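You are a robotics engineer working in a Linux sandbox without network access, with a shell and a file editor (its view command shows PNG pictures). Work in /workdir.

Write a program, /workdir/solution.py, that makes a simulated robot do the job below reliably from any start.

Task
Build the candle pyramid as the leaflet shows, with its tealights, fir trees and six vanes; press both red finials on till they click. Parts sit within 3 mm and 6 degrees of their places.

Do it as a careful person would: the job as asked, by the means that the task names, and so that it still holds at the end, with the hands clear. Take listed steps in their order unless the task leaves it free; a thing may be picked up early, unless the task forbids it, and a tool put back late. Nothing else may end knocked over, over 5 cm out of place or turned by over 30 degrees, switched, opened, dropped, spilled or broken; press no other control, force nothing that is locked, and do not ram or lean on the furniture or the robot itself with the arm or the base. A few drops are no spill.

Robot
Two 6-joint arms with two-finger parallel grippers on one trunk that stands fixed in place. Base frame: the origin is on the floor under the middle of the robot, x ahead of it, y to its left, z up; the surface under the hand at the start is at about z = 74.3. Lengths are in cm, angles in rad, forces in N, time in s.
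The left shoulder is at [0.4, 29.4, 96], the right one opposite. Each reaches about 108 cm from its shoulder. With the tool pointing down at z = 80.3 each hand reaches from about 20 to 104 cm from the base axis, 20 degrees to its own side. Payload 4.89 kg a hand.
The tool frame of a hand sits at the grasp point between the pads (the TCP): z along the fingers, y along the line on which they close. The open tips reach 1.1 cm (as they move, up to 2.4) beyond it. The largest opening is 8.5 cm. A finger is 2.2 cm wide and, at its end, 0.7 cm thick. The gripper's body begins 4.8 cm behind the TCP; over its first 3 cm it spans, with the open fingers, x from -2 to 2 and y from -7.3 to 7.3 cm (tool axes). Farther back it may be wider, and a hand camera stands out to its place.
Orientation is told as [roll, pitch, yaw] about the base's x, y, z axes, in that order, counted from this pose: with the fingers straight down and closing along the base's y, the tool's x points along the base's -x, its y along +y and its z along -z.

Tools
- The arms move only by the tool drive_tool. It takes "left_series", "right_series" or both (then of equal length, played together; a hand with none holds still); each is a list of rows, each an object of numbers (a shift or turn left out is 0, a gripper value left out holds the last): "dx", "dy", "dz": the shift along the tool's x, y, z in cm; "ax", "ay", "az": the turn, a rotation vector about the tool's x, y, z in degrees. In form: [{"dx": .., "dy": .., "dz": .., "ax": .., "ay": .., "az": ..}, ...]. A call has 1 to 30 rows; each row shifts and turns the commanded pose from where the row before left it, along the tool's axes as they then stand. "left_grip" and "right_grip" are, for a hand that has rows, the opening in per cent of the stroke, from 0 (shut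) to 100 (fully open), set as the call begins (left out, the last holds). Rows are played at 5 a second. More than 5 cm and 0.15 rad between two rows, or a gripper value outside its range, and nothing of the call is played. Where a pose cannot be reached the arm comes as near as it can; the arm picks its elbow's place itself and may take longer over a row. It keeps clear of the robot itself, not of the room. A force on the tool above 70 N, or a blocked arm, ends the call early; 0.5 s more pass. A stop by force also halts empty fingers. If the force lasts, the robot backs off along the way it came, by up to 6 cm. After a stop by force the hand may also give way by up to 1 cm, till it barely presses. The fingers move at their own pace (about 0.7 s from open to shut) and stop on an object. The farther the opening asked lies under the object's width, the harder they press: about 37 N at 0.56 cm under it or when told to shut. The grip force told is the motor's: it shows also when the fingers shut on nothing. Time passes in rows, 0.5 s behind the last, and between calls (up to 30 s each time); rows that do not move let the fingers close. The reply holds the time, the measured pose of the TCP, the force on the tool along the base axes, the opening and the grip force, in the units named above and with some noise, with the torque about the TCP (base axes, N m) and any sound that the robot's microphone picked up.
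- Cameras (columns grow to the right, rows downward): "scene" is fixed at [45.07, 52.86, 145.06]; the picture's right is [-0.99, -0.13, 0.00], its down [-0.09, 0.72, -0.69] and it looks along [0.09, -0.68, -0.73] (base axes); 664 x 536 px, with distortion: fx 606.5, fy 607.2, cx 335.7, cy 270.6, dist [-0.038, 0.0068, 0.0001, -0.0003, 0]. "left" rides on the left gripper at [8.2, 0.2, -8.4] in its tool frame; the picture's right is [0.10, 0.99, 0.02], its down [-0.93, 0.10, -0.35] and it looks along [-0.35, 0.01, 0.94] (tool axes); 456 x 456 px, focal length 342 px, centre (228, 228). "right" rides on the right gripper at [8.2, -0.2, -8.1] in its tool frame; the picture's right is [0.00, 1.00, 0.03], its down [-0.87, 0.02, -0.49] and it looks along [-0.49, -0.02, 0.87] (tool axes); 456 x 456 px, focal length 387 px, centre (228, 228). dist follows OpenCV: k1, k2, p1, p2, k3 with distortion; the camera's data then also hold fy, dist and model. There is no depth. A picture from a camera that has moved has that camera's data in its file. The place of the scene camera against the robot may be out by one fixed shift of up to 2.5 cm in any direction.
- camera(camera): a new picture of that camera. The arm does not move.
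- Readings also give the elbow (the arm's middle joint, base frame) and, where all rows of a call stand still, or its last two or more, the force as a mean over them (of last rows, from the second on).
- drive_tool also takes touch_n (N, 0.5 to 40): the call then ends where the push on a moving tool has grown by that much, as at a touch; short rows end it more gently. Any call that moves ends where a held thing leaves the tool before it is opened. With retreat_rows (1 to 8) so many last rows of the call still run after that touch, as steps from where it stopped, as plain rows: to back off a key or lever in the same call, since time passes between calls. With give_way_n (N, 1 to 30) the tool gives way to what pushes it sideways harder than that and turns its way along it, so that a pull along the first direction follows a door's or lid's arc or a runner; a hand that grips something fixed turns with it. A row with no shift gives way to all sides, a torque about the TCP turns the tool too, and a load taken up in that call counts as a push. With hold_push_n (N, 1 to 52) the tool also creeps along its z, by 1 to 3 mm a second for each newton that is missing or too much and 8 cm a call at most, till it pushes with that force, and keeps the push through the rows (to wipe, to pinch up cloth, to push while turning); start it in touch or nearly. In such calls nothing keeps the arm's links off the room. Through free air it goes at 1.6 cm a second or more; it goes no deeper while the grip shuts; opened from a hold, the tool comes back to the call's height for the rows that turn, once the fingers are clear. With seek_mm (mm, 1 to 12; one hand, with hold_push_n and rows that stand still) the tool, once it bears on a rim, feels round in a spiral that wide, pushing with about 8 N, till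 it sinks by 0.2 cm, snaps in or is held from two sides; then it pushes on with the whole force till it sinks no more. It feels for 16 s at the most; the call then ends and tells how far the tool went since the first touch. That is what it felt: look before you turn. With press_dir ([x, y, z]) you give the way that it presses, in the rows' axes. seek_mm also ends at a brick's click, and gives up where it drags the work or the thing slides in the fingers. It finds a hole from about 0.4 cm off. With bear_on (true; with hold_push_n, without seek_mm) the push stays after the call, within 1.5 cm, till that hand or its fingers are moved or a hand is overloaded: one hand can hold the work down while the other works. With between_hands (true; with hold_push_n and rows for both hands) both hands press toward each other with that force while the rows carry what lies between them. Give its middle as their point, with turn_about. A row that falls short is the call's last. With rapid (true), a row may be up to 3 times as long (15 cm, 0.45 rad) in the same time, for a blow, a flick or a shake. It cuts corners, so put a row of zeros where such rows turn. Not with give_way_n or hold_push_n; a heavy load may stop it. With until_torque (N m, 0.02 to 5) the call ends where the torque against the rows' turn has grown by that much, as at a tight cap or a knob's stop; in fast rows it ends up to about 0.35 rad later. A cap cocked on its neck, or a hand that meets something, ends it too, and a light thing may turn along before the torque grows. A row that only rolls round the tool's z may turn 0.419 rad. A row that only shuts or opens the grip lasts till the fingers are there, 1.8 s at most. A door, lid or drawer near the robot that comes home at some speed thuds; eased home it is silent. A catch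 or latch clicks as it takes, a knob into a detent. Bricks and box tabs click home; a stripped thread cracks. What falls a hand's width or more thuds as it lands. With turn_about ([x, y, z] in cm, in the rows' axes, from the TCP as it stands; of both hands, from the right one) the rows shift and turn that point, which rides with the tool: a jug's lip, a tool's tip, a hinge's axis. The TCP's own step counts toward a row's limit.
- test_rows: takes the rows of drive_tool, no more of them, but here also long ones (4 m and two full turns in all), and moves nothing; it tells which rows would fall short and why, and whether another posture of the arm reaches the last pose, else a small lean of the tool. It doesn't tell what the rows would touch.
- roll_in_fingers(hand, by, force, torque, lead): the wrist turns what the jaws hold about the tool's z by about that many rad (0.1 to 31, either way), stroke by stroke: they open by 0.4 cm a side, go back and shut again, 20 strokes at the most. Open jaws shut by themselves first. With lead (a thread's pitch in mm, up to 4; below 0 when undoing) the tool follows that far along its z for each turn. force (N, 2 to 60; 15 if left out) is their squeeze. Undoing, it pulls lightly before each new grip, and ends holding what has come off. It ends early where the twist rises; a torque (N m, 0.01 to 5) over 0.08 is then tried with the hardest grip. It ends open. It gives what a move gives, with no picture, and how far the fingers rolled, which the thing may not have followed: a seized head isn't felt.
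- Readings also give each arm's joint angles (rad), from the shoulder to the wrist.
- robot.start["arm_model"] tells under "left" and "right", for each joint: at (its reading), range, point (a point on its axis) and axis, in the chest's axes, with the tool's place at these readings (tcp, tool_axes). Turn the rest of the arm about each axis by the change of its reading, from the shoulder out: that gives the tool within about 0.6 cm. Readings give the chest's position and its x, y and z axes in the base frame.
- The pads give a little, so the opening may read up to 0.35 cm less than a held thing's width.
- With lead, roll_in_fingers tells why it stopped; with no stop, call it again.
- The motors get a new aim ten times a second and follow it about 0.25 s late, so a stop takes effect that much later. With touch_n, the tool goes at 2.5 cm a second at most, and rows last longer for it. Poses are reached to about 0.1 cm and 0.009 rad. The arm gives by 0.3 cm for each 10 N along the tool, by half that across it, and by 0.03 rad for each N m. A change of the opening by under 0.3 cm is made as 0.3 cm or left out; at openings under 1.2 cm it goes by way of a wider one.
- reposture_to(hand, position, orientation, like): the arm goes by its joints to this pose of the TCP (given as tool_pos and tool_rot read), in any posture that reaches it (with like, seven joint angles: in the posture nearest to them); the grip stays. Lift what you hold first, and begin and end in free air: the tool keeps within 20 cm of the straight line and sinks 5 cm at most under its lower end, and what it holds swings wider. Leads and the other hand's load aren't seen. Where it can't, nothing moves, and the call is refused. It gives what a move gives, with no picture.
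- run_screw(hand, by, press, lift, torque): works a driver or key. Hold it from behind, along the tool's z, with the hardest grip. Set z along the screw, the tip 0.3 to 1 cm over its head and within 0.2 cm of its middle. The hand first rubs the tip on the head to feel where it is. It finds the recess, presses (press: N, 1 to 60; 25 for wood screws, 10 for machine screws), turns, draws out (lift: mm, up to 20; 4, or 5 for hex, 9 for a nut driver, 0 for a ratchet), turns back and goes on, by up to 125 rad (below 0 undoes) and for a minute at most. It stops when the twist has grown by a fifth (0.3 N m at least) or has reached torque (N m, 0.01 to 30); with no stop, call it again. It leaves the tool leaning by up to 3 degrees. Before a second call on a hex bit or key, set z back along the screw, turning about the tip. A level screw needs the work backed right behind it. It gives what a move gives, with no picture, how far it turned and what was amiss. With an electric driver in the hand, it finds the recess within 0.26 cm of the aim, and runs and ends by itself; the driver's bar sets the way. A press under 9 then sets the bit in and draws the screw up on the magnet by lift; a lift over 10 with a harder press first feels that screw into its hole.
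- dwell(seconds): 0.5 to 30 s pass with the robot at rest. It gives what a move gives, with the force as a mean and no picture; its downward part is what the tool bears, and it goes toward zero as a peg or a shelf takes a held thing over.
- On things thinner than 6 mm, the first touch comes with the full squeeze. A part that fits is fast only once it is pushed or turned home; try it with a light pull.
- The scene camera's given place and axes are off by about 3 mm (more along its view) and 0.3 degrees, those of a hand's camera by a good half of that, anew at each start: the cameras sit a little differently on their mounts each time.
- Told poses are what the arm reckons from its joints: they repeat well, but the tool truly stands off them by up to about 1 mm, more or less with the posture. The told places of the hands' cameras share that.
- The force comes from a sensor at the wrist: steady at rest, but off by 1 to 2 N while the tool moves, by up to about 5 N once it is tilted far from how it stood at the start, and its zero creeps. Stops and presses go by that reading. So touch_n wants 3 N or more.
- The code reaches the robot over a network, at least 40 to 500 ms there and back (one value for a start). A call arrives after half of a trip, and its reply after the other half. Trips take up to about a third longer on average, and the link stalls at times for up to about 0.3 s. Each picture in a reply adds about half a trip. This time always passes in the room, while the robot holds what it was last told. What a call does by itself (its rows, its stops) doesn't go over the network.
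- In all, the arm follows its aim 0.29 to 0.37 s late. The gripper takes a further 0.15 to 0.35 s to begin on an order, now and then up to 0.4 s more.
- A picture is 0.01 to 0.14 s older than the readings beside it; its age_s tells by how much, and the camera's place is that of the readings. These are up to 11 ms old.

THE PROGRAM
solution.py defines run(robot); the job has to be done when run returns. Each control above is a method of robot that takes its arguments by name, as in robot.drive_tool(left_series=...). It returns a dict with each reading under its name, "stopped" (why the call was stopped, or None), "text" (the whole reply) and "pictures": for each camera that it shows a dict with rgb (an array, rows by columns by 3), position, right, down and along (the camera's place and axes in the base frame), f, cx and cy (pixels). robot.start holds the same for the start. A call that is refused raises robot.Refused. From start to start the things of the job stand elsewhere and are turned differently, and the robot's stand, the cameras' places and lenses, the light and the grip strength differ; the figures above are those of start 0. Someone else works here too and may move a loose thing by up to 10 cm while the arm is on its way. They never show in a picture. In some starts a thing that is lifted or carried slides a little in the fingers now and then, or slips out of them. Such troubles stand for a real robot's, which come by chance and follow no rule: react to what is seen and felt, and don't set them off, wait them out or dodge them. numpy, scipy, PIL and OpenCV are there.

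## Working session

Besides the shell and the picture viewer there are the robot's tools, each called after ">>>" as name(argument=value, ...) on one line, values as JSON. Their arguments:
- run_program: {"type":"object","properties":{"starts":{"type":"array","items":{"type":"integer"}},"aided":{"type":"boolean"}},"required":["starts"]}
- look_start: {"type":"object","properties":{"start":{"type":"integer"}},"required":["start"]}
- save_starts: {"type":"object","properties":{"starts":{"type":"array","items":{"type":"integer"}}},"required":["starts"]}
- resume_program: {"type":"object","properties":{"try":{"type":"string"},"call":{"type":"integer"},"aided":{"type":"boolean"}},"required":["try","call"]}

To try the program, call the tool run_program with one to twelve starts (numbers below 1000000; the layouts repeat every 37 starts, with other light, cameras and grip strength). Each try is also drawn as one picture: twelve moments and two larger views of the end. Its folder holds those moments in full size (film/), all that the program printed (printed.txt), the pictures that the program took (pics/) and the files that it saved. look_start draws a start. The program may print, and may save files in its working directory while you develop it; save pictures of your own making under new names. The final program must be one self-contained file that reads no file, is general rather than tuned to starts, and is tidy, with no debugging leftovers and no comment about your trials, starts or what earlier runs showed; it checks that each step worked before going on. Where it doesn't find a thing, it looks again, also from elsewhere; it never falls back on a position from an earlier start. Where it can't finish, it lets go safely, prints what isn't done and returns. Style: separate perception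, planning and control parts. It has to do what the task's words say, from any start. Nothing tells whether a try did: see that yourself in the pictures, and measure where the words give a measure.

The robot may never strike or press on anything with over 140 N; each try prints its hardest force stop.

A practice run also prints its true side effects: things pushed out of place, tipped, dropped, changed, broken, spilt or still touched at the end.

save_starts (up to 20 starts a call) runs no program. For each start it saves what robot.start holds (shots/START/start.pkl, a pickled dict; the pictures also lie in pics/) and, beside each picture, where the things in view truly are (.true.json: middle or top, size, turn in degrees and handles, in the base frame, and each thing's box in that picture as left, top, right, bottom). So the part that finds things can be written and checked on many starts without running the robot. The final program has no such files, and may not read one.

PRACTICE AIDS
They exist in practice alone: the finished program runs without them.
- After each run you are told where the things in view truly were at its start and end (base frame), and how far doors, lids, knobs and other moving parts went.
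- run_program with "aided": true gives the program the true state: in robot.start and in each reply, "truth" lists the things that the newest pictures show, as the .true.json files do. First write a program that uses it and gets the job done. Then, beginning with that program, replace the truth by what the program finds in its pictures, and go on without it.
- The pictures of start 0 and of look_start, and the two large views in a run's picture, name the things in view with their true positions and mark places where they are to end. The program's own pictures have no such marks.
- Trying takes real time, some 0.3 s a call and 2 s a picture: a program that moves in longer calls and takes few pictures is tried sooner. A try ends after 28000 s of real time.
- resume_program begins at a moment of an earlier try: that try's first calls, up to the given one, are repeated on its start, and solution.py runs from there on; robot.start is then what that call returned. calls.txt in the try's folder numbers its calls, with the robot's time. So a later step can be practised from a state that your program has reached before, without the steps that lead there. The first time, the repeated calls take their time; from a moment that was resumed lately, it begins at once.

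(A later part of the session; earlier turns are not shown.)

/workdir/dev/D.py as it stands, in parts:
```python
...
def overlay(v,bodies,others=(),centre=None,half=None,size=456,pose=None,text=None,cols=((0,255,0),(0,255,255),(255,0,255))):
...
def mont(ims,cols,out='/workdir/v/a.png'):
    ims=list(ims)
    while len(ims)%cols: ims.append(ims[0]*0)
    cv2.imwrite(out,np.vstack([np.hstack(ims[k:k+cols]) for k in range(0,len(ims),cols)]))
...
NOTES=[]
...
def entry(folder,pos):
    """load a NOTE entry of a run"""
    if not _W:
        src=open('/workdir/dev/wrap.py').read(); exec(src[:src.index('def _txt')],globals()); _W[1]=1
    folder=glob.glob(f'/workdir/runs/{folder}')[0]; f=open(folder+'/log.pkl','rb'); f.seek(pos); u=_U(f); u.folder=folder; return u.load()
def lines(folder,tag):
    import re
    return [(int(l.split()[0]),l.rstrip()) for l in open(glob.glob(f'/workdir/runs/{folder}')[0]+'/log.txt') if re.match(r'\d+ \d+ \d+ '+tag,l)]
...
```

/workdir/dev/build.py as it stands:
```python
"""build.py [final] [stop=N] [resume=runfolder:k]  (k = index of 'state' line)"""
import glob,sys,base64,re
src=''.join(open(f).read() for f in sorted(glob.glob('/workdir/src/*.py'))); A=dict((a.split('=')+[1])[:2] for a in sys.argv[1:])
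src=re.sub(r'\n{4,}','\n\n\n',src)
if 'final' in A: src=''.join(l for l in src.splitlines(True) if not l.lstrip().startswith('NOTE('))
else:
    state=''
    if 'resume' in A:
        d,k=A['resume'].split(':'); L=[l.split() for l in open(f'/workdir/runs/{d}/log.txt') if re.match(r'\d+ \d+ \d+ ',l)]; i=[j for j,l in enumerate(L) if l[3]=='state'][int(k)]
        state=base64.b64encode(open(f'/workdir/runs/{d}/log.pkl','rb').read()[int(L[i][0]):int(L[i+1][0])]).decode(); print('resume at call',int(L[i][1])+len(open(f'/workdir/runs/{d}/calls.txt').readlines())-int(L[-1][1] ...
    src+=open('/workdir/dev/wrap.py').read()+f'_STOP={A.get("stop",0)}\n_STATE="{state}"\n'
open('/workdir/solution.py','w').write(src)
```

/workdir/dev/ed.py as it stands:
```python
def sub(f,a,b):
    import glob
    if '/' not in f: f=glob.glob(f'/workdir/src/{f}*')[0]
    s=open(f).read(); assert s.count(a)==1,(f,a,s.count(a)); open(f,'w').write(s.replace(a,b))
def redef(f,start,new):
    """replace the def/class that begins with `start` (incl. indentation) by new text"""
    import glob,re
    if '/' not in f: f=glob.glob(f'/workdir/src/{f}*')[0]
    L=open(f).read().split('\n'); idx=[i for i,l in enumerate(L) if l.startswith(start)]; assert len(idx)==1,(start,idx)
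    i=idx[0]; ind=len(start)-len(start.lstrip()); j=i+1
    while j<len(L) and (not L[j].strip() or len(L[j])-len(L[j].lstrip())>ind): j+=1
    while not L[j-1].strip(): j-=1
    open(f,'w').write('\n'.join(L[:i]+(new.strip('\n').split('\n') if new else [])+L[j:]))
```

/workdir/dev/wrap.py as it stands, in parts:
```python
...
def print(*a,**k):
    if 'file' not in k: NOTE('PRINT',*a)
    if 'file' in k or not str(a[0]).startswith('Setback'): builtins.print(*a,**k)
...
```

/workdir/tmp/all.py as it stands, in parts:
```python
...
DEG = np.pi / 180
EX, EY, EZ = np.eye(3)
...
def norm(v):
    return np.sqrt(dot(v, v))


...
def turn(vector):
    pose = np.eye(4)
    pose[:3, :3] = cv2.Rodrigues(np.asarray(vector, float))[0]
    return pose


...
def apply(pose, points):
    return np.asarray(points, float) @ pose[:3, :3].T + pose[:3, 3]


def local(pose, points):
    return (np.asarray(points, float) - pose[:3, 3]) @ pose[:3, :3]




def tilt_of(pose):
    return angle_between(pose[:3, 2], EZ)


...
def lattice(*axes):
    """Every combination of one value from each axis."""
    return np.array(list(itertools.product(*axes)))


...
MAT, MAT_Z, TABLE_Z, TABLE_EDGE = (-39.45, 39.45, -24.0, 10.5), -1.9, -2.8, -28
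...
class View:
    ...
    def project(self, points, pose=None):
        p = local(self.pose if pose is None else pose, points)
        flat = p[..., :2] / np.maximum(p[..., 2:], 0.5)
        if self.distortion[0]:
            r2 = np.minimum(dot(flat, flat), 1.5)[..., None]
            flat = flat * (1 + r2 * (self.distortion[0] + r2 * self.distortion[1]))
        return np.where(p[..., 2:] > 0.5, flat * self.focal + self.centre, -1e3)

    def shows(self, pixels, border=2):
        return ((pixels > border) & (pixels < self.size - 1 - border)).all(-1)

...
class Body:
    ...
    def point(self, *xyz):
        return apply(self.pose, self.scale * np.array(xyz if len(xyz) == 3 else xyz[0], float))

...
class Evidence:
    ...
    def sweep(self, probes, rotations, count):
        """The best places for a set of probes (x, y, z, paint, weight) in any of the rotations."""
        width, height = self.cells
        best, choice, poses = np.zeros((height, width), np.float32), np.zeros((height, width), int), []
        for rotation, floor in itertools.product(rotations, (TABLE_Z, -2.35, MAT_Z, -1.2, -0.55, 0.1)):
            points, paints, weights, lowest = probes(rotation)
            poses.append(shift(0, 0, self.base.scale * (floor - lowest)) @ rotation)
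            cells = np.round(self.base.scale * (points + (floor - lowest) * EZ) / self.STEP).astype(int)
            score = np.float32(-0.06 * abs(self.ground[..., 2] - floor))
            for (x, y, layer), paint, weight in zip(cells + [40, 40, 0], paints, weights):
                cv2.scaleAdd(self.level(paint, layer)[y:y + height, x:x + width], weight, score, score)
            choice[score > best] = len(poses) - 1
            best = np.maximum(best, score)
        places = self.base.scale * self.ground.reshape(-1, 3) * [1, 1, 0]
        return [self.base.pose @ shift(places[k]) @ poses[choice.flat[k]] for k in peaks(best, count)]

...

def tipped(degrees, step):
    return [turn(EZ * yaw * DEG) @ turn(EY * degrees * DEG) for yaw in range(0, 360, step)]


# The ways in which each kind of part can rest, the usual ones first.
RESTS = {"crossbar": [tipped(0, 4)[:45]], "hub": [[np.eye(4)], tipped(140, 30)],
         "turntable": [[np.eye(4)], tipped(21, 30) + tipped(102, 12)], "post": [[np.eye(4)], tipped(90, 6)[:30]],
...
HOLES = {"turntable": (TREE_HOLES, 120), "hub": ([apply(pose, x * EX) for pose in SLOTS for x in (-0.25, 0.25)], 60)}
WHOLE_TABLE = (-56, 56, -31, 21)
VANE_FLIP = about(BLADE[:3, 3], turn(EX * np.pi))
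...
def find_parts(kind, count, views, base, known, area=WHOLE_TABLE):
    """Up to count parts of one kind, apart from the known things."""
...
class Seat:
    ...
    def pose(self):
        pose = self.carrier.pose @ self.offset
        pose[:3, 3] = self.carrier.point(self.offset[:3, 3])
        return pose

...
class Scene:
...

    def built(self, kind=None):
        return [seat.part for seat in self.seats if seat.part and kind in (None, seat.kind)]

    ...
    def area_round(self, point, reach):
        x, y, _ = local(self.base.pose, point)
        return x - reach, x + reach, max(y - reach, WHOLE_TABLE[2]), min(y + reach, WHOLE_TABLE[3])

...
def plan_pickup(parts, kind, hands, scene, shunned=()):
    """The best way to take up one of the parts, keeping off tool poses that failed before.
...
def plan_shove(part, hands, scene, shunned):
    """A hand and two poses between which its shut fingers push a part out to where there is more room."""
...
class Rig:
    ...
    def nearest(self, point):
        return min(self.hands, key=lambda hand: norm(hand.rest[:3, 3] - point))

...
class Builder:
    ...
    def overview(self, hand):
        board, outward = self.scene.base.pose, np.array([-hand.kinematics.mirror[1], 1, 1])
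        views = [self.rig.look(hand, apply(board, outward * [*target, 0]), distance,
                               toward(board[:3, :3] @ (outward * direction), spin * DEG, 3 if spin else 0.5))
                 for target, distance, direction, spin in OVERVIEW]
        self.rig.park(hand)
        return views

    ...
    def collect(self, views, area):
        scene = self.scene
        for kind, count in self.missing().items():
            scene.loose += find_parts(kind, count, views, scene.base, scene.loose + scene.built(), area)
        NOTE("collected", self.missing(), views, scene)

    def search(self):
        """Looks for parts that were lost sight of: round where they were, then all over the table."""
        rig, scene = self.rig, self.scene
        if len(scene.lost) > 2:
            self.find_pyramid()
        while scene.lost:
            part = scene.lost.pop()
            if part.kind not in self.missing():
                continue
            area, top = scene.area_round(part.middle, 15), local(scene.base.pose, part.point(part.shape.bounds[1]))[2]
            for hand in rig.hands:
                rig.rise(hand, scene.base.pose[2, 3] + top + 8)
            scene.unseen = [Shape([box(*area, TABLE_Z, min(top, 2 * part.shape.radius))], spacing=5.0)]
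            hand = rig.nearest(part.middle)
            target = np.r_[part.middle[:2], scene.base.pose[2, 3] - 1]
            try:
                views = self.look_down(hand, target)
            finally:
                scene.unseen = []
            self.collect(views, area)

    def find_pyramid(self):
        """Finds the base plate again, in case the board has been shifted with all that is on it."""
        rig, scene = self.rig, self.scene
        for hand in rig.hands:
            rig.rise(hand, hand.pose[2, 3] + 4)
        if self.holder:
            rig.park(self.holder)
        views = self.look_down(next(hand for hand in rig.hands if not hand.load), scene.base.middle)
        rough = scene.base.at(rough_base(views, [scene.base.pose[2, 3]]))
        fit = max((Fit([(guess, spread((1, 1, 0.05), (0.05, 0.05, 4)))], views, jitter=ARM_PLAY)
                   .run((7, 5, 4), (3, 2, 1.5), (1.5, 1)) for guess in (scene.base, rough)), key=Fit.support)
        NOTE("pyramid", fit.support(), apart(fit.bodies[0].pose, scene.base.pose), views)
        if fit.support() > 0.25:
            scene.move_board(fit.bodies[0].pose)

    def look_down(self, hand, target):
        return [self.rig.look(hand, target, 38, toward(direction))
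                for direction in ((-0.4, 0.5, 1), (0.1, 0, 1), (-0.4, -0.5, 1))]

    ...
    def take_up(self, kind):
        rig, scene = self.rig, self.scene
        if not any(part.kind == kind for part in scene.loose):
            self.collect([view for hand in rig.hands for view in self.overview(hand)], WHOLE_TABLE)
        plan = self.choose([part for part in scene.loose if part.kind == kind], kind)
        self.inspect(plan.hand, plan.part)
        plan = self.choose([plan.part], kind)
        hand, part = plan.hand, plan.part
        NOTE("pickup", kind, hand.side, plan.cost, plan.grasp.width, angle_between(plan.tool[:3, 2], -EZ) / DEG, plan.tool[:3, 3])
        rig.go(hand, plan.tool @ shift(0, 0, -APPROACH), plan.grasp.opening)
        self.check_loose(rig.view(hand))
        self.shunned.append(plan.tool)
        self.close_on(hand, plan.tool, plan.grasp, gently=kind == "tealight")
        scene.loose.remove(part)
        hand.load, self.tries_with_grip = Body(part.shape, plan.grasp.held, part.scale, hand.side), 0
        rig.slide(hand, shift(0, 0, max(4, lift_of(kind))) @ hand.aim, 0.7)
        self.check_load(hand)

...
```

>>> run_program(starts=[19,20,0,1,2])

```text
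start 19: the program ran to its end; ended at 1510 s after 823 calls; force stops 0; side effects: none; picture: runs/030_start19/film.png
truly, at the start (base frame, cm): red tealight middle [55.1, 14.5, 76.6], turned 120.0 degrees; red tealight middle [45.5, -5.6, 76.6], turned -31.0 degrees; red tealight middle [43.5, -10.8, 76.6], turned -141.0 degrees; red tealight middle [43.0, -18.8, 76.6], turned -62.0 degrees; turntable with spindle middle [62.0, 11.3, 85.9], turned -91.0 degrees; green fir tree middle [48.2, 5.8, 78.8], turned -22.0 degrees; green fir tree middle [45.8, 10.9, 78.8], turned -128.0 degrees; green fir tree middle [58.1, 21.6, 78.8], turned -134.0 degrees; turned post middle [62.2, 19.9, 83.6], turned -173.0 degrees; turned post middle [62.4, 25.6, 83.6], turned -91.0 degrees; brown crossbar middle [38.8, -10.3, 77.1], turned 75.0 degrees; slotted vane hub middle [67.0, -38.2, 77.7], turned 33.0 degrees; wooden vane middle [37.7, -32.6, 76.8], turned 2.0 degrees; wooden vane middle [36.6, -48.5, 76.0], turned 21.0 degrees; wooden vane middle [46.0, -28.9, 77.5], turned -91.0 degrees; wooden vane middle [45.7, -40.8, 77.5], turned -91.0 degrees
truly, at the end (base frame, cm): red tealight middle [62.4, -15.1, 78.5], turned 78.0 degrees; red tealight middle [52.6, -14.9, 78.5], turned -86.0 degrees; red tealight middle [53.0, -3.2, 78.5], turned -99.0 degrees; red tealight middle [62.7, -3.3, 78.5], turned -136.0 degrees; turntable with spindle middle [57.7, -9.2, 86.7], turned -108.0 degrees; green fir tree middle [55.6, -8.4, 81.6], turned -39.0 degrees; green fir tree middle [59.7, -7.4, 81.5], turned 118.0 degrees; green fir tree middle [58.3, -11.9, 81.5], turned -105.0 degrees; turned post middle [57.9, 0.4, 84.0], turned -108.0 degrees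; turned post middle [57.4, -18.7, 84.0], turned -43.0 degrees; brown crossbar middle [53.3, -6.3, 79.9], turned 79.0 degrees; slotted vane hub middle [68.6, -38.1, 77.6], turned 22.0 degrees; wooden vane middle [37.7, -32.6, 76.8], turned 2.0 degrees; wooden vane middle [36.7, -48.5, 76.0], turned 22.0 degrees; wooden vane middle [46.0, -28.9, 77.5], turned -91.0 degrees; wooden vane middle [45.7, -40.8, 77.5], turned -91.0 degrees
Stopped: no way to get at a crossbar. Not done: 1 x crossbar, 2 x finial, 1 x hub, 6 x vane.

start 20: the program ran to its end; ended at 2373 s after 1236 calls; force stops 0; side effects: none; picture: runs/030_start20/film.png
truly, at the start (base frame, cm): red tealight middle [46.1, -0.2, 76.2], turned -158.0 degrees; red tealight middle [48.0, -4.6, 76.2], turned -42.0 degrees; red tealight middle [35.9, -18.2, 75.8], turned -120.0 degrees; red tealight middle [48.3, -14.1, 76.2], turned -171.0 degrees; turntable with spindle middle [62.4, 12.9, 85.5], turned -85.0 degrees; green fir tree middle [51.0, 6.4, 78.4], turned -75.0 degrees; green fir tree middle [56.6, 9.3, 78.4], turned 144.0 degrees; green fir tree middle [57.0, 34.3, 77.6], turned -120.0 degrees; turned post middle [61.6, 21.5, 83.2], turned -85.0 degrees; turned post middle [61.3, 30.2, 83.1], turned -55.0 degrees; brown crossbar middle [41.4, -8.0, 76.7], turned 89.0 degrees; slotted vane hub middle [67.0, -34.4, 77.3], turned 159.0 degrees; wooden vane middle [41.4, -28.3, 76.4], turned 161.0 degrees; wooden vane middle [39.7, -51.3, 75.6], turned -53.0 degrees; wooden vane middle [39.7, -37.0, 75.7], turned -163.0 degrees; wooden vane middle [53.8, -44.0, 76.4], turned -115.0 degrees
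truly, at the end (base frame, cm): red tealight middle [65.8, -13.5, 78.1], turned -172.0 degrees; red tealight middle [56.1, -14.4, 78.1], turned -130.0 degrees; red tealight middle [55.1, -2.5, 78.1], turned -152.0 degrees; red tealight middle [64.8, -1.7, 78.1], turned -156.0 degrees; turntable with spindle middle [60.5, -8.1, 86.4], turned -140.0 degrees; green fir tree middle [59.6, -10.6, 81.1], turned -71.0 degrees; green fir tree middle [63.1, -7.6, 81.1], turned 14.0 degrees; green fir tree middle [58.8, -6.1, 81.1], turned 175.0 degrees; turned post middle [59.6, 1.5, 83.7], turned -118.0 degrees; turned post middle [61.3, -17.6, 83.7], turned -139.0 degrees; brown crossbar middle [60.5, -8.0, 89.8], turned 95.0 degrees; slotted vane hub middle [60.5, -8.1, 96.0], turned 104.0 degrees; wooden vane middle [54.8, -6.4, 95.7], turned 164.0 degrees; wooden vane middle [64.8, -4.0, 95.6], turned 44.0 degrees; wooden vane middle [59.1, -2.3, 95.7], turned 104.0 degrees; wooden vane middle [66.2, -9.8, 95.7], turned -16.0 degrees
The pyramid is built.

start 0: the program ran to its end; ended at 947 s after 610 calls; force stops 0; side effects: none; picture: runs/030_start0/film.png
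truly, at the start (base frame, cm): red tealight middle [46.3, -0.4, 76.0], turned 83.0 degrees; red tealight middle [45.8, -12.3, 76.0], turned -39.0 degrees; red tealight middle [32.9, -15.3, 75.8], turned -91.0 degrees; red tealight middle [43.6, -20.0, 76.0], turned -131.0 degrees; turntable with spindle middle [65.3, 2.6, 85.5], turned -99.0 degrees; green fir tree middle [54.0, -1.9, 78.3], turned -176.0 degrees; green fir tree middle [47.4, 5.4, 78.3], turned -21.0 degrees; green fir tree middle [62.7, 13.1, 78.3], turned -169.0 degrees; turned post middle [66.7, 11.3, 83.2], turned -129.0 degrees; turned post middle [67.6, 17.1, 83.2], turned -99.0 degrees; brown crossbar middle [38.4, -12.5, 76.6], turned 90.0 degrees; slotted vane hub middle [59.5, -38.1, 77.2], turned -99.0 degrees; wooden vane middle [32.8, -32.7, 75.4], turned -46.0 degrees; wooden vane middle [39.9, -56.3, 75.9], turned 168.0 degrees; wooden vane middle [34.7, -46.8, 76.6], turned 83.0 degrees; wooden vane middle [42.1, -36.4, 76.1], turned -74.0 degrees
truly, at the end (base frame, cm): red tealight middle [52.1, -22.7, 78.0], turned 47.0 degrees; red tealight middle [61.9, -24.3, 78.0], turned -77.0 degrees; red tealight middle [54.0, -10.7, 78.0], turned -60.0 degrees; red tealight middle [63.9, -12.3, 78.0], turned -125.0 degrees; turntable with spindle middle [79.5, 6.0, 76.8], turned -138.0 degrees; green fir tree middle [54.0, -1.9, 78.3], turned -176.0 degrees; green fir tree middle [47.4, 5.4, 78.3], turned -21.0 degrees; green fir tree middle [62.7, 13.1, 78.3], turned -169.0 degrees; turned post middle [66.7, 11.3, 83.2], turned -129.0 degrees; turned post middle [67.6, 17.1, 83.2], turned -99.0 degrees; brown crossbar middle [38.4, -12.5, 76.6], turned 90.0 degrees; slotted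 vane hub middle [59.5, -38.1, 77.2], turned -99.0 degrees; wooden vane middle [32.8, -32.7, 75.4], turned -46.0 degrees; wooden vane middle [39.9, -56.3, 75.9], turned 168.0 degrees; wooden vane middle [34.7, -46.8, 76.6], turned 82.0 degrees; wooden vane middle [42.1, -36.4, 76.1], turned -74.0 degrees
Stopped: a turntable is not to be found. Not done: 1 x turntable, 3 x tree, 2 x post, 1 x crossbar, 2 x finial, 1 x hub, 6 x vane.

start 1: the program ran to its end; ended at 3272 s after 1478 calls; force stops 0; side effects: none; picture: runs/030_start1/film.png
truly, at the start (base frame, cm): red tealight middle [53.6, 3.9, 75.2], turned 7.0 degrees; red tealight middle [56.4, 0.0, 75.2], turned 98.0 degrees; red tealight middle [54.0, -6.0, 75.2], turned -88.0 degrees; red tealight middle [52.9, -15.8, 75.2], turned 50.0 degrees; turntable with spindle middle [72.5, 14.9, 84.3], turned -93.0 degrees; green fir tree middle [60.5, 10.3, 77.4], turned -165.0 degrees; green fir tree middle [51.9, 9.1, 77.4], turned 48.0 degrees; green fir tree middle [62.4, 33.6, 77.4], turned -126.0 degrees; turned post middle [72.9, 23.3, 82.1], turned -93.0 degrees; turned post middle [73.2, 29.0, 82.1], turned -93.0 degrees; brown crossbar middle [47.6, -5.0, 75.7], turned 92.0 degrees; slotted vane hub middle [69.5, -31.2, 76.3], turned 114.0 degrees; wooden vane middle [43.5, -21.8, 75.0], turned 97.0 degrees; wooden vane middle [46.6, -34.5, 75.4], turned 11.0 degrees; wooden vane middle [56.2, -24.6, 75.7], turned -158.0 degrees; wooden vane middle [44.4, -47.6, 74.8], turned -155.0 degrees
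truly, at the end (base frame, cm): red tealight middle [62.4, -10.7, 77.1], turned -48.0 degrees; red tealight middle [72.0, -11.3, 77.1], turned 66.0 degrees; red tealight middle [63.1, 0.9, 77.1], turned -79.0 degrees; red tealight middle [72.7, 0.4, 77.1], turned 76.0 degrees; turntable with spindle middle [67.6, -5.2, 85.2], turned 115.0 degrees; green fir tree middle [70.0, -4.1, 80.0], turned -5.0 degrees; green fir tree middle [65.4, -3.7, 80.0], turned 159.0 degrees; turned post middle [68.1, 4.2, 82.5], turned -170.0 degrees; brown crossbar middle [67.6, -5.2, 88.5], turned 87.0 degrees; slotted vane hub middle [67.6, -5.2, 94.7], turned -90.0 degrees; wooden vane middle [67.6, 0.7, 94.3], turned 90.0 degrees; wooden vane middle [67.6, -11.0, 94.3], turned -90.0 degrees; wooden vane middle [62.5, -2.3, 94.3], turned 150.0 degrees; wooden vane middle [72.6, -2.3, 94.3], turned 30.0 degrees; wooden vane middle [72.7, -8.1, 94.3], turned -30.0 degrees; wooden vane middle [62.6, -8.1, 94.3], turned -150.0 degrees
The pyramid is built.

start 2: the program ran to its end; ended at 1547 s after 940 calls; force stops 1, the hardest at 82 N; side effects: none; picture: runs/030_start2/film.png
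truly, at the start (base frame, cm): red tealight middle [47.9, 14.7, 75.4], turned -58.0 degrees; red tealight middle [45.4, -6.0, 75.4], turned 154.0 degrees; red tealight middle [43.8, -12.7, 75.4], turned 23.0 degrees; red tealight middle [33.9, -5.1, 75.0], turned 2.0 degrees; turntable with spindle middle [64.3, 8.8, 84.8], turned -93.0 degrees; green fir tree middle [44.1, 0.8, 77.7], turned 68.0 degrees; green fir tree middle [57.5, 11.6, 77.7], turned -108.0 degrees; green fir tree middle [66.7, 30.4, 76.8], turned -116.0 degrees; turned post middle [64.8, 17.5, 82.4], turned -52.0 degrees; turned post middle [65.0, 23.2, 82.4], turned -93.0 degrees; brown crossbar middle [38.1, -12.0, 75.9], turned 77.0 degrees; slotted vane hub middle [63.2, -31.7, 76.6], turned -93.0 degrees; wooden vane middle [39.8, -31.6, 75.6], turned -151.0 degrees; wooden vane middle [34.3, -39.2, 75.0], turned -45.0 degrees; wooden vane middle [47.1, -31.3, 76.3], turned -93.0 degrees; wooden vane middle [46.2, -43.6, 75.6], turned 13.0 degrees
truly, at the end (base frame, cm): red tealight middle [64.1, -17.9, 77.3], turned -73.0 degrees; red tealight middle [54.2, -17.4, 77.3], turned 104.0 degrees; red tealight middle [64.7, -6.0, 77.3], turned 20.0 degrees; red tealight middle [54.9, -5.4, 77.3], turned 38.0 degrees; turntable with spindle middle [59.4, -11.7, 85.6], turned 177.0 degrees; green fir tree middle [57.1, -12.9, 80.4], turned 38.0 degrees; green fir tree middle [61.7, -13.2, 80.4], turned -11.0 degrees; green fir tree middle [59.6, -8.9, 80.4], turned 177.0 degrees; turned post middle [60.0, -2.1, 82.9], turned -94.0 degrees; turned post middle [58.9, -21.3, 82.9], turned -131.0 degrees; brown crossbar middle [57.9, -30.0, 77.5], turned -50.0 degrees; slotted vane hub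 middle [63.2, -31.7, 76.6], turned -93.0 degrees; wooden vane middle [39.8, -31.6, 75.6], turned -151.0 degrees; wooden vane middle [34.3, -39.1, 75.0], turned -45.0 degrees; wooden vane middle [47.1, -31.3, 76.3], turned -93.0 degrees; wooden vane middle [46.2, -43.6, 75.6], turned 13.0 degrees
Stopped: a crossbar is not to be found. Not done: 1 x crossbar, 2 x finial, 1 x hub, 6 x vane.
```

```bash
cd /workdir; cat > dev/sb2.sh <<'E'
#!/bin/sh
for d in /workdir/runs/$1_*; do echo "== ${d##*/}"; grep "PRINT\| shove " $d/log.txt | cut -d' ' -f3- | sed 's/PRINT //; s/Setback: //' | cut -c1-60 | uniq -f1 -c | sed 's/^ *1 //; s/^ *\([0-9]\) /\1x /' | tr '\n' '|'; echo; done
E
chmod +x dev/sb2.sh; dev/sb2.sh 030
```

```text
== 030_start0
398 DROP turntable [-6.  3. 17.].|8x 484 a turntable is not to be found.|947 Stopped: a turntable is not to be found. Not done: 1 x t|
== 030_start1
223 DROP tealight [6. 5. 3.].|512 DROP turntable [-1. -0. 12.].|561 a turntable is no longer where it was.|605 the fingers met something.|809 DROP tree [-8. -1.  6.].|1114 DROP post [-19.   2.   9.].|1327 the post does not go in.|1403 DROP crossbar [ 0. -0. 22.].|1667 DROP finial [-12.  -0.  16.].|2092 DROP vane [ 10. -12.  15.].|2283 DROP vane [20. -8.  6.].|2386 DROP vane [-34. -14.   9.].|2645 a vane slipped out of the fingers.|2938 DROP vane [-1. -9. 21.].|3272 The pyramid is built.|
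== 030_start19
125 DROP tealight [-6.  5.  3.].|516 DROP tree [-1. -2.  6.].|848 DROP post [10.  1.  9.].|971 DROP post [33. 12. 11.].|1002 shove post right [55.64 -38.10 76.89] [51.68 -34.92 79.|1023 no way to take up a post.|1053 a hub is no longer where it was.|1085 shove post right [56.38 -38.21 76.76] [54.74 -38.52 79.|1108 no way to take up a post.|1136 a vane is no longer where it was.|1195 DROP post [10.  0.  9.].|1306 DROP crossbar [-1. -3. 22.].|1409 a crossbar is not where it was.|7x 1431 no way to get at a crossbar.|1500 Stopped: no way to get at a crossbar. Not done: 1 x cro|
== 030_start2
280 a crossbar is no longer where it was.|394 the left arm did not arrive (stopped in row 5 (left hand|491 DROP turntable [-0. -0. 13.].|1064 the crossbar does not go in.|1075 DROP crossbar [ 4.  0. 25.].|7x 1159 a crossbar is not to be found.|1547 Stopped: a crossbar is not to be found. Not done: 1 x c|
== 030_start20
253 DROP tealight [ -2. -10.   4.].|845 DROP crossbar [-0. -0. 21.].|1112 DROP finial [-5. -7. 11.].|1186 the finial needs another grip.|1299 DROP hub [ 1.  1. 25.].|1344 DROP hub [ 0. -0. 23.].|2014 DROP vane [ 24. -11.   4.].|2178 shove vane right [41.42 -28.33 76.40] [40.38 -24.92 77.|2200 no way to take up a vane.|2373 The pyramid is built.|
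```

```bash
cd /workdir/dev; grep -v "there\|checked" ../runs/030_start2/log.txt | awk '$3>=362 && $3<=420' | cut -c1-150; grep -B1 -A1 "stopped in row 5" ../runs/030_start2/raw.txt | cut -c1-420; cat > t.py <<'E'
from D import *
T=[]
for F,m,h in (('030_start0',[79.5,6,76.8],16),('030_start2',[57.9,-30,77.5],14),('030_start19',[53.3,-6.3,79.9],14)):
    C=lines(F,'collected'); t0=int(lines(F,'PRINT Setback: DROP')[-1][1].split()[2]); C=[c for c in C if int(c[1].split()[2])>t0]; m=np.array(m)
    e=entry(F,C[0][0]); V=e[2]; print(F,[c[1] for c in C[:2]],local(e[3].base.pose,m))
    if F=='030_start0': V=V+entry(F,C[1][0])[2]
    V=sorted((v for v in V if v.shows(v.project(m),0)),key=lambda v:norm(v.project(m)-228))[:3]
    T+=[overlay(v,[p for p in e[3].loose if p.kind=='crossbar'],[],m,h,330,text=v.name) for v in V]
mont(T,3)
E
OMP_NUM_THREADS=1 python t.py
```

```text
428030 218 367 inspected turntable 0.58 0.36 0.47
435433 218 367 pickup turntable left 1.78 1.33 54.89 [63.90 8.83 82.54]
435704 218 367 route left 1.80 25
443723 225 387 gripped False 1.33 1.27 71.80 [0.40 0.10 -0.60]
443957 227 389 refit turntable 0.52 [0.04 -0.01 -0.09] [0.08 -0.11 43.02]
450602 227 389 route left 1.80 9
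450643 230 394 stopped stopped in row 5 (left hand): the force on the tool passed its limit a 2.44 0.00
450759 230 394 PRINT Setback: the left arm did not arrive (stopped in row 5 (left hand): the force on the tool passed its limit at 82 N (the readings 
450983 230 394 route left 1.80 13
451024 233 398 route left 1.80 11
451065 236 402 route left 1.80 12
451106 239 406 route left 1.80 9
451147 242 409 route left 1.80 10
451188 245 413 route left 1.80 9
451229 248 416 route left 1.80 22
229 392.3 {'left_series': 7} [] {}
230 394.3 {'left_series': 5, 'left_grip': 29.05882352941176} ['heard: thud', 'stops so far: 1, the hardest at 82 N', 'stopped in row 5 (left hand): the force on the tool passed its limit at 82 N (the readings are from after the stop); the commanded pose is now the measured one'] {'heard': 'thud', 'stops so far': '1, the hardest at 82 N', 'stopped in row 5 (left hand)': 'the force on the tool passed its limit at 82 N 
232 397.9 {'left_series': 13} ['stops so far: 1, the hardest at 82 N'] {'stops so far': '1, the hardest at 82 N'}
--
532 961.8 {'right_series': 3, 'touch_n': 4} ['stops so far: 1, the hardest at 82 N'] {'stops so far': '1, the hardest at 82 N'}
533 963.5 {'right_series': 19, 'touch_n': 4} ['stops so far: 1, the hardest at 82 N', "stopped in row 5 (right hand): the force on the tool changed by as much as was asked; the commanded pose now lies on the row's line, as far along as the tool got"] {'stops so far': '1, the hardest at 82 N', 'stopped in row 5 (right hand)': "the force on the tool changed by as much as was asked; the commanded pose now lies on the ro
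534 964.9 {'right_series': 18, 'touch_n': 4} ['stops so far: 1, the hardest at 82 N', "stopped in row 4 (right hand): the force on the tool changed by as much as was asked; the commanded pose now lies on the row's line, as far along as the tool got"] {'stops so far': '1, the hardest at 82 N', 'stopped in row 4 (right hand)': "the force on the tool changed by as much as was asked; the commanded pose now lies on the ro
030_start0 ["437780 240 416 collected {'turntable': 1}", "447827 288 484 collected {'turntable': 1}"] [-26.8   17.36  -0.35]
030_start2 ["1095336 618 1093 collected {'crossbar': 1}", "1106239 664 1159 collected {'crossbar': 1}"] [18.45 -0.46  1.03]
030_start19 ["1240041 714 1326 collected {'crossbar': 1}", '1250980 762 1400 collected {}'] [-2.81 -4.47  2.21]
```

View /workdir/v/a.png

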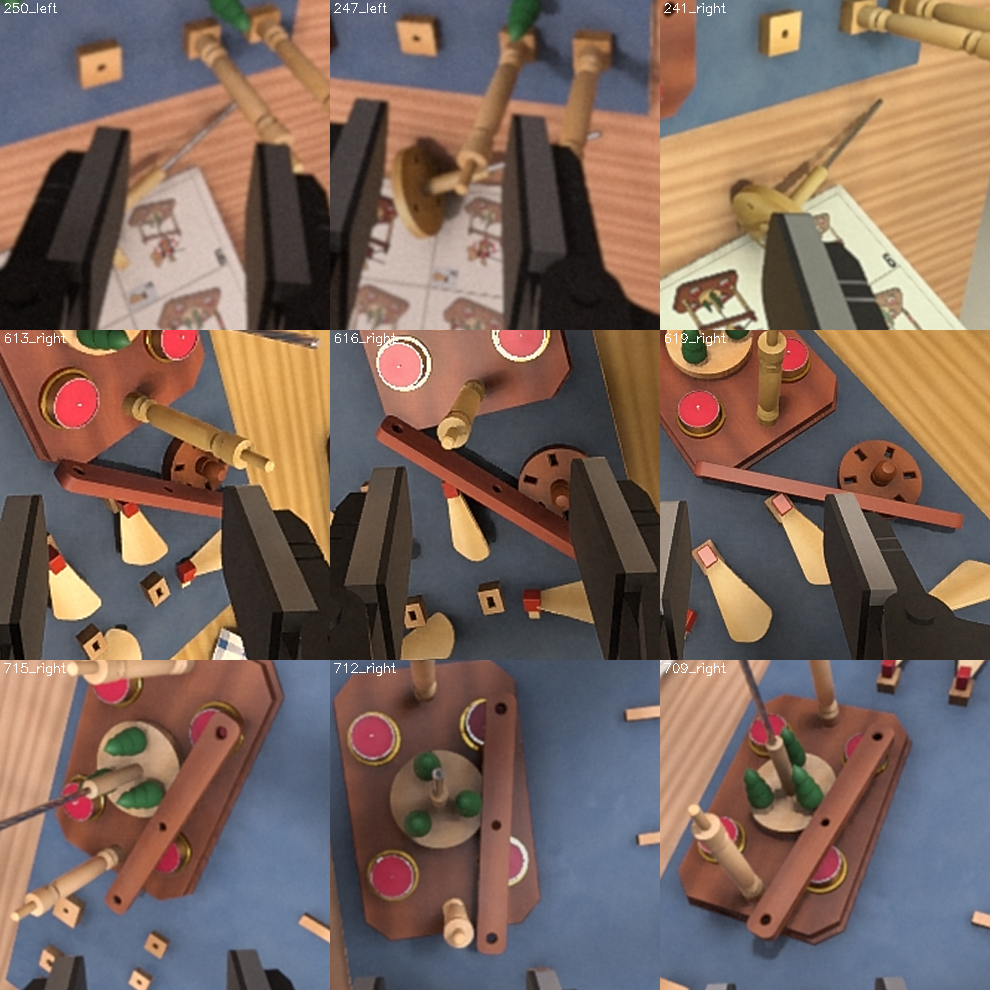

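```bash
cd /workdir/dev; cat > e.py <<'E'
from ed import *
sub('40','''def tipped(degrees, step):
    return [turn(EZ * yaw * DEG) @ turn(EY * degrees * DEG) for yaw in range(0, 360, step)]
''','''def tipped(degrees, step, rolls=(0,)):
    return [turn(EZ * yaw * DEG) @ turn(EY * degrees * DEG) @ turn(EX * roll * DEG)
            for roll in rolls for yaw in range(0, 360, step)]
''')
sub('40','''RESTS = {"crossbar": [tipped(0, 4)[:45]], "hub"''','''RESTS = {"crossbar": [tipped(0, 4)[:45], tipped(6, 5, (-45, 0, 45, 90))], "hub"''')
sub('40','itertools.product(rotations, (TABLE_Z, -2.35, MAT_Z, -1.2, -0.55, 0.1)):','itertools.product(rotations, (TABLE_Z, -2.35, MAT_Z, -1.2, -0.55, 0.1, 0.85, 1.6)):')
sub('80','''            self.collect([view for hand in rig.hands for view in self.overview(hand)], WHOLE_TABLE)
''','''            self.comb(kind)
''')
sub('80','''    def find_pyramid(self):''','''    def comb(self, kind):
        """Looks over the whole table for a part of a kind, and then more closely, patch by patch."""
        rig, scene = self.rig, self.scene
        self.collect([view for hand in rig.hands for view in self.overview(hand)], WHOLE_TABLE)
        for target in scene.base.point(lattice((0, -22, -44, 22, 44), (-17, 9), [MAT_Z])):
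            if not scene.lying(kind):
                self.collect(self.look_down(rig.nearest(target), target), scene.area_round(target, 16))

    def find_pyramid(self):''')
sub('80','"""Looks for parts that were lost sight of: round where they were, then all over the table."""','"""Looks for parts that were lost sight of, round where they were."""')
sub('80','if not any(part.kind == kind for part in scene.loose):','if not scene.lying(kind):')
sub('80','[part for part in scene.loose if part.kind == kind], kind)','scene.lying(kind), kind)')
sub('45','''    def built(self,''','''    def lying(self, kind):
        return [part for part in self.loose if part.kind == kind]

    def built(self,''')
sub('40','WHOLE_TABLE = (-56, 56, -31, 21)','WHOLE_TABLE = (-58, 58, -31, 22)')
E
python e.py; cat > t.py <<'E'
from D import *
T=[]
for F,m,kind in (('030_start2',[57.9,-30,77.5],'crossbar'),('030_start19',[53.3,-6.3,79.9],'crossbar')):
    C=lines(F,'collected'); t0=int(lines(F,'PRINT Setback: DROP')[-1][1].split()[2]); C=[c for c in C if int(c[1].split()[2])>t0]; m=np.array(m)
    H=entry(F,lines(F,'state')[-1][0])[1].rig.hands
    for c,area in zip(C,(0,1)):
        e=entry(F,c[0]); V,sc=e[2],e[3]; sc.loose=[p for p in sc.loose if p.kind!=kind]; t=time.time(); NOTES.clear()
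        f=find_parts(kind,1,V,sc.base,sc.loose+sc.built(),WHOLE_TABLE if area else sc.area_round(sc.base.point(4,0,0),15))
        print(F,NOTES,[(p.middle-m,round(tilt_of(p.pose)/DEG)) for p in f],round(time.time()-t))
        if f and not area:
            sc.loose+=f
            try: print(plan_pickup(f,kind,H,sc).cost)
            except Hemmed: h,s,e=plan_shove(f[0],H,sc,[]); print('shove',local(f[0].pose,apply(s,2.4*EZ)),(e-s)[:3,3]@f[0].pose[:3,:3])
E
OMP_NUM_THREADS=1 python t.py; cat t_find.py | head -20
```

```text
030_start2 [('crossbar', array([0.17, 0.14, 0.05, 0.05])), ('crossbar', array([0.44, 0.21, 0.17, 0.02]))] [(array([ 0.02,  0.24, -0.15]), 107)] 2
shove [-12.42  -0.51   0.57] [ 3.58  0.09 -0.32]
030_start2 [('crossbar', array([0.16, 0.13, 0.02, 0.01])), ('crossbar', array([0.25, 0.19, 0.13, 0.12]))] [(array([ 19.82, -32.07,  -2.19]), 18)] 3
030_start19 [('crossbar', array([0., 0., 0.])), ('crossbar', array([0.08, 0.05, 0.05, 0.  ]))] [] 2
030_start19 [('crossbar', array([0.31, 0.23, 0.23, 0.18]))] [(array([ 20.4 , -50.17,  -4.19]), 2)] 1
from D import *
for n in map(int,sys.argv[1:]):
    V,b=cal_views(n); known=[]; res=[]; NOTES.clear()
    for kind in RESTS:
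        f=find_parts(kind,COUNTS[kind],V,b,known); known+=f; res+=[(kind,x.pose) for x in f]
    print(n,len(known),' '.join(f'{k[:4]} {r[COUNTS[k]-1]:.2f}/{r[COUNTS[k]] if len(r)>COUNTS[k] else 0:.2f}' for k,r in NOTES)); pickle.dump(res,open(f'/workdir/tmp/found{n}.pkl','wb'))
    for t in truth(n):
        k=TRUEKINDS.get(t['name']); c=[x for (kk,_),x in zip(res,known) if kk==k]
        if not c: continue
        x=min(c,key=lambda x:norm(x.middle-t['centre'])); e=x.middle-t['centre']; dt=tilt_of(x.pose)/DEG-t.get('tilt',0)
        if norm(e)>.3 or abs(dt)>4: print('     ',k,e.round(2),round(dt),t.get('tilt',0))
```

```bash
cd /workdir && python dev/build.py && cd dev && cat par.sh && (time ./par.sh t_find.py 0 1 2 3 4 5) 2>&1 | tail -60
```

```text
#!/bin/sh
# par.sh script args... : runs two at a time
s=$1; shift; cd /workdir/dev; echo "$@" | tr ' ' '\n' | OMP_NUM_THREADS=1 xargs -P2 -n1 python $s 2>&1
1 20 cros 0.70/0.24 hub 0.70/0.15 turn 0.68/0.12 post 0.44/0.12 teal 0.42/0.10 tree 0.43/0.03 fini 0.56/0.29 vane 0.46/0.05
0 20 cros 0.57/0.10 hub 0.59/0.07 turn 0.53/0.06 post 0.26/0.09 teal 0.33/0.13 tree 0.32/0.03 fini 0.54/0.19 vane 0.32/0.04
      vane [0.11 0.09 0.06] 8 101
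3 20 cros 0.71/0.09 hub 0.68/0.15 turn 0.57/0.13 post 0.31/0.12 teal 0.35/0.09 tree 0.37/0.05 fini 0.53/0.29 vane 0.44/0.12
2 20 cros 0.65/0.27 hub 0.63/0.07 turn 0.60/0.08 post 0.29/0.16 teal 0.40/0.11 tree 0.32/0.02 fini 0.60/0.30 vane 0.55/0.06
5 20 cros 0.64/0.23 hub 0.50/0.11 turn 0.57/0.05 post 0.30/0.13 teal 0.35/0.12 tree 0.31/0.03 fini 0.52/0.17 vane 0.41/0.12
      tealight [-0.05  0.04  0.08] 6 0
      tealight [ 0.02 -0.09  0.09] 6 0
4 20 cros 0.59/0.24 hub 0.61/0.16 turn 0.69/0.10 post 0.47/0.13 teal 0.42/0.14 tree 0.45/0.05 fini 0.61/0.23 vane 0.47/0.05
      tealight [0.03 0.07 0.31] 13 0

real	0m27.584s
user	0m52.409s
sys	0m1.243s
```

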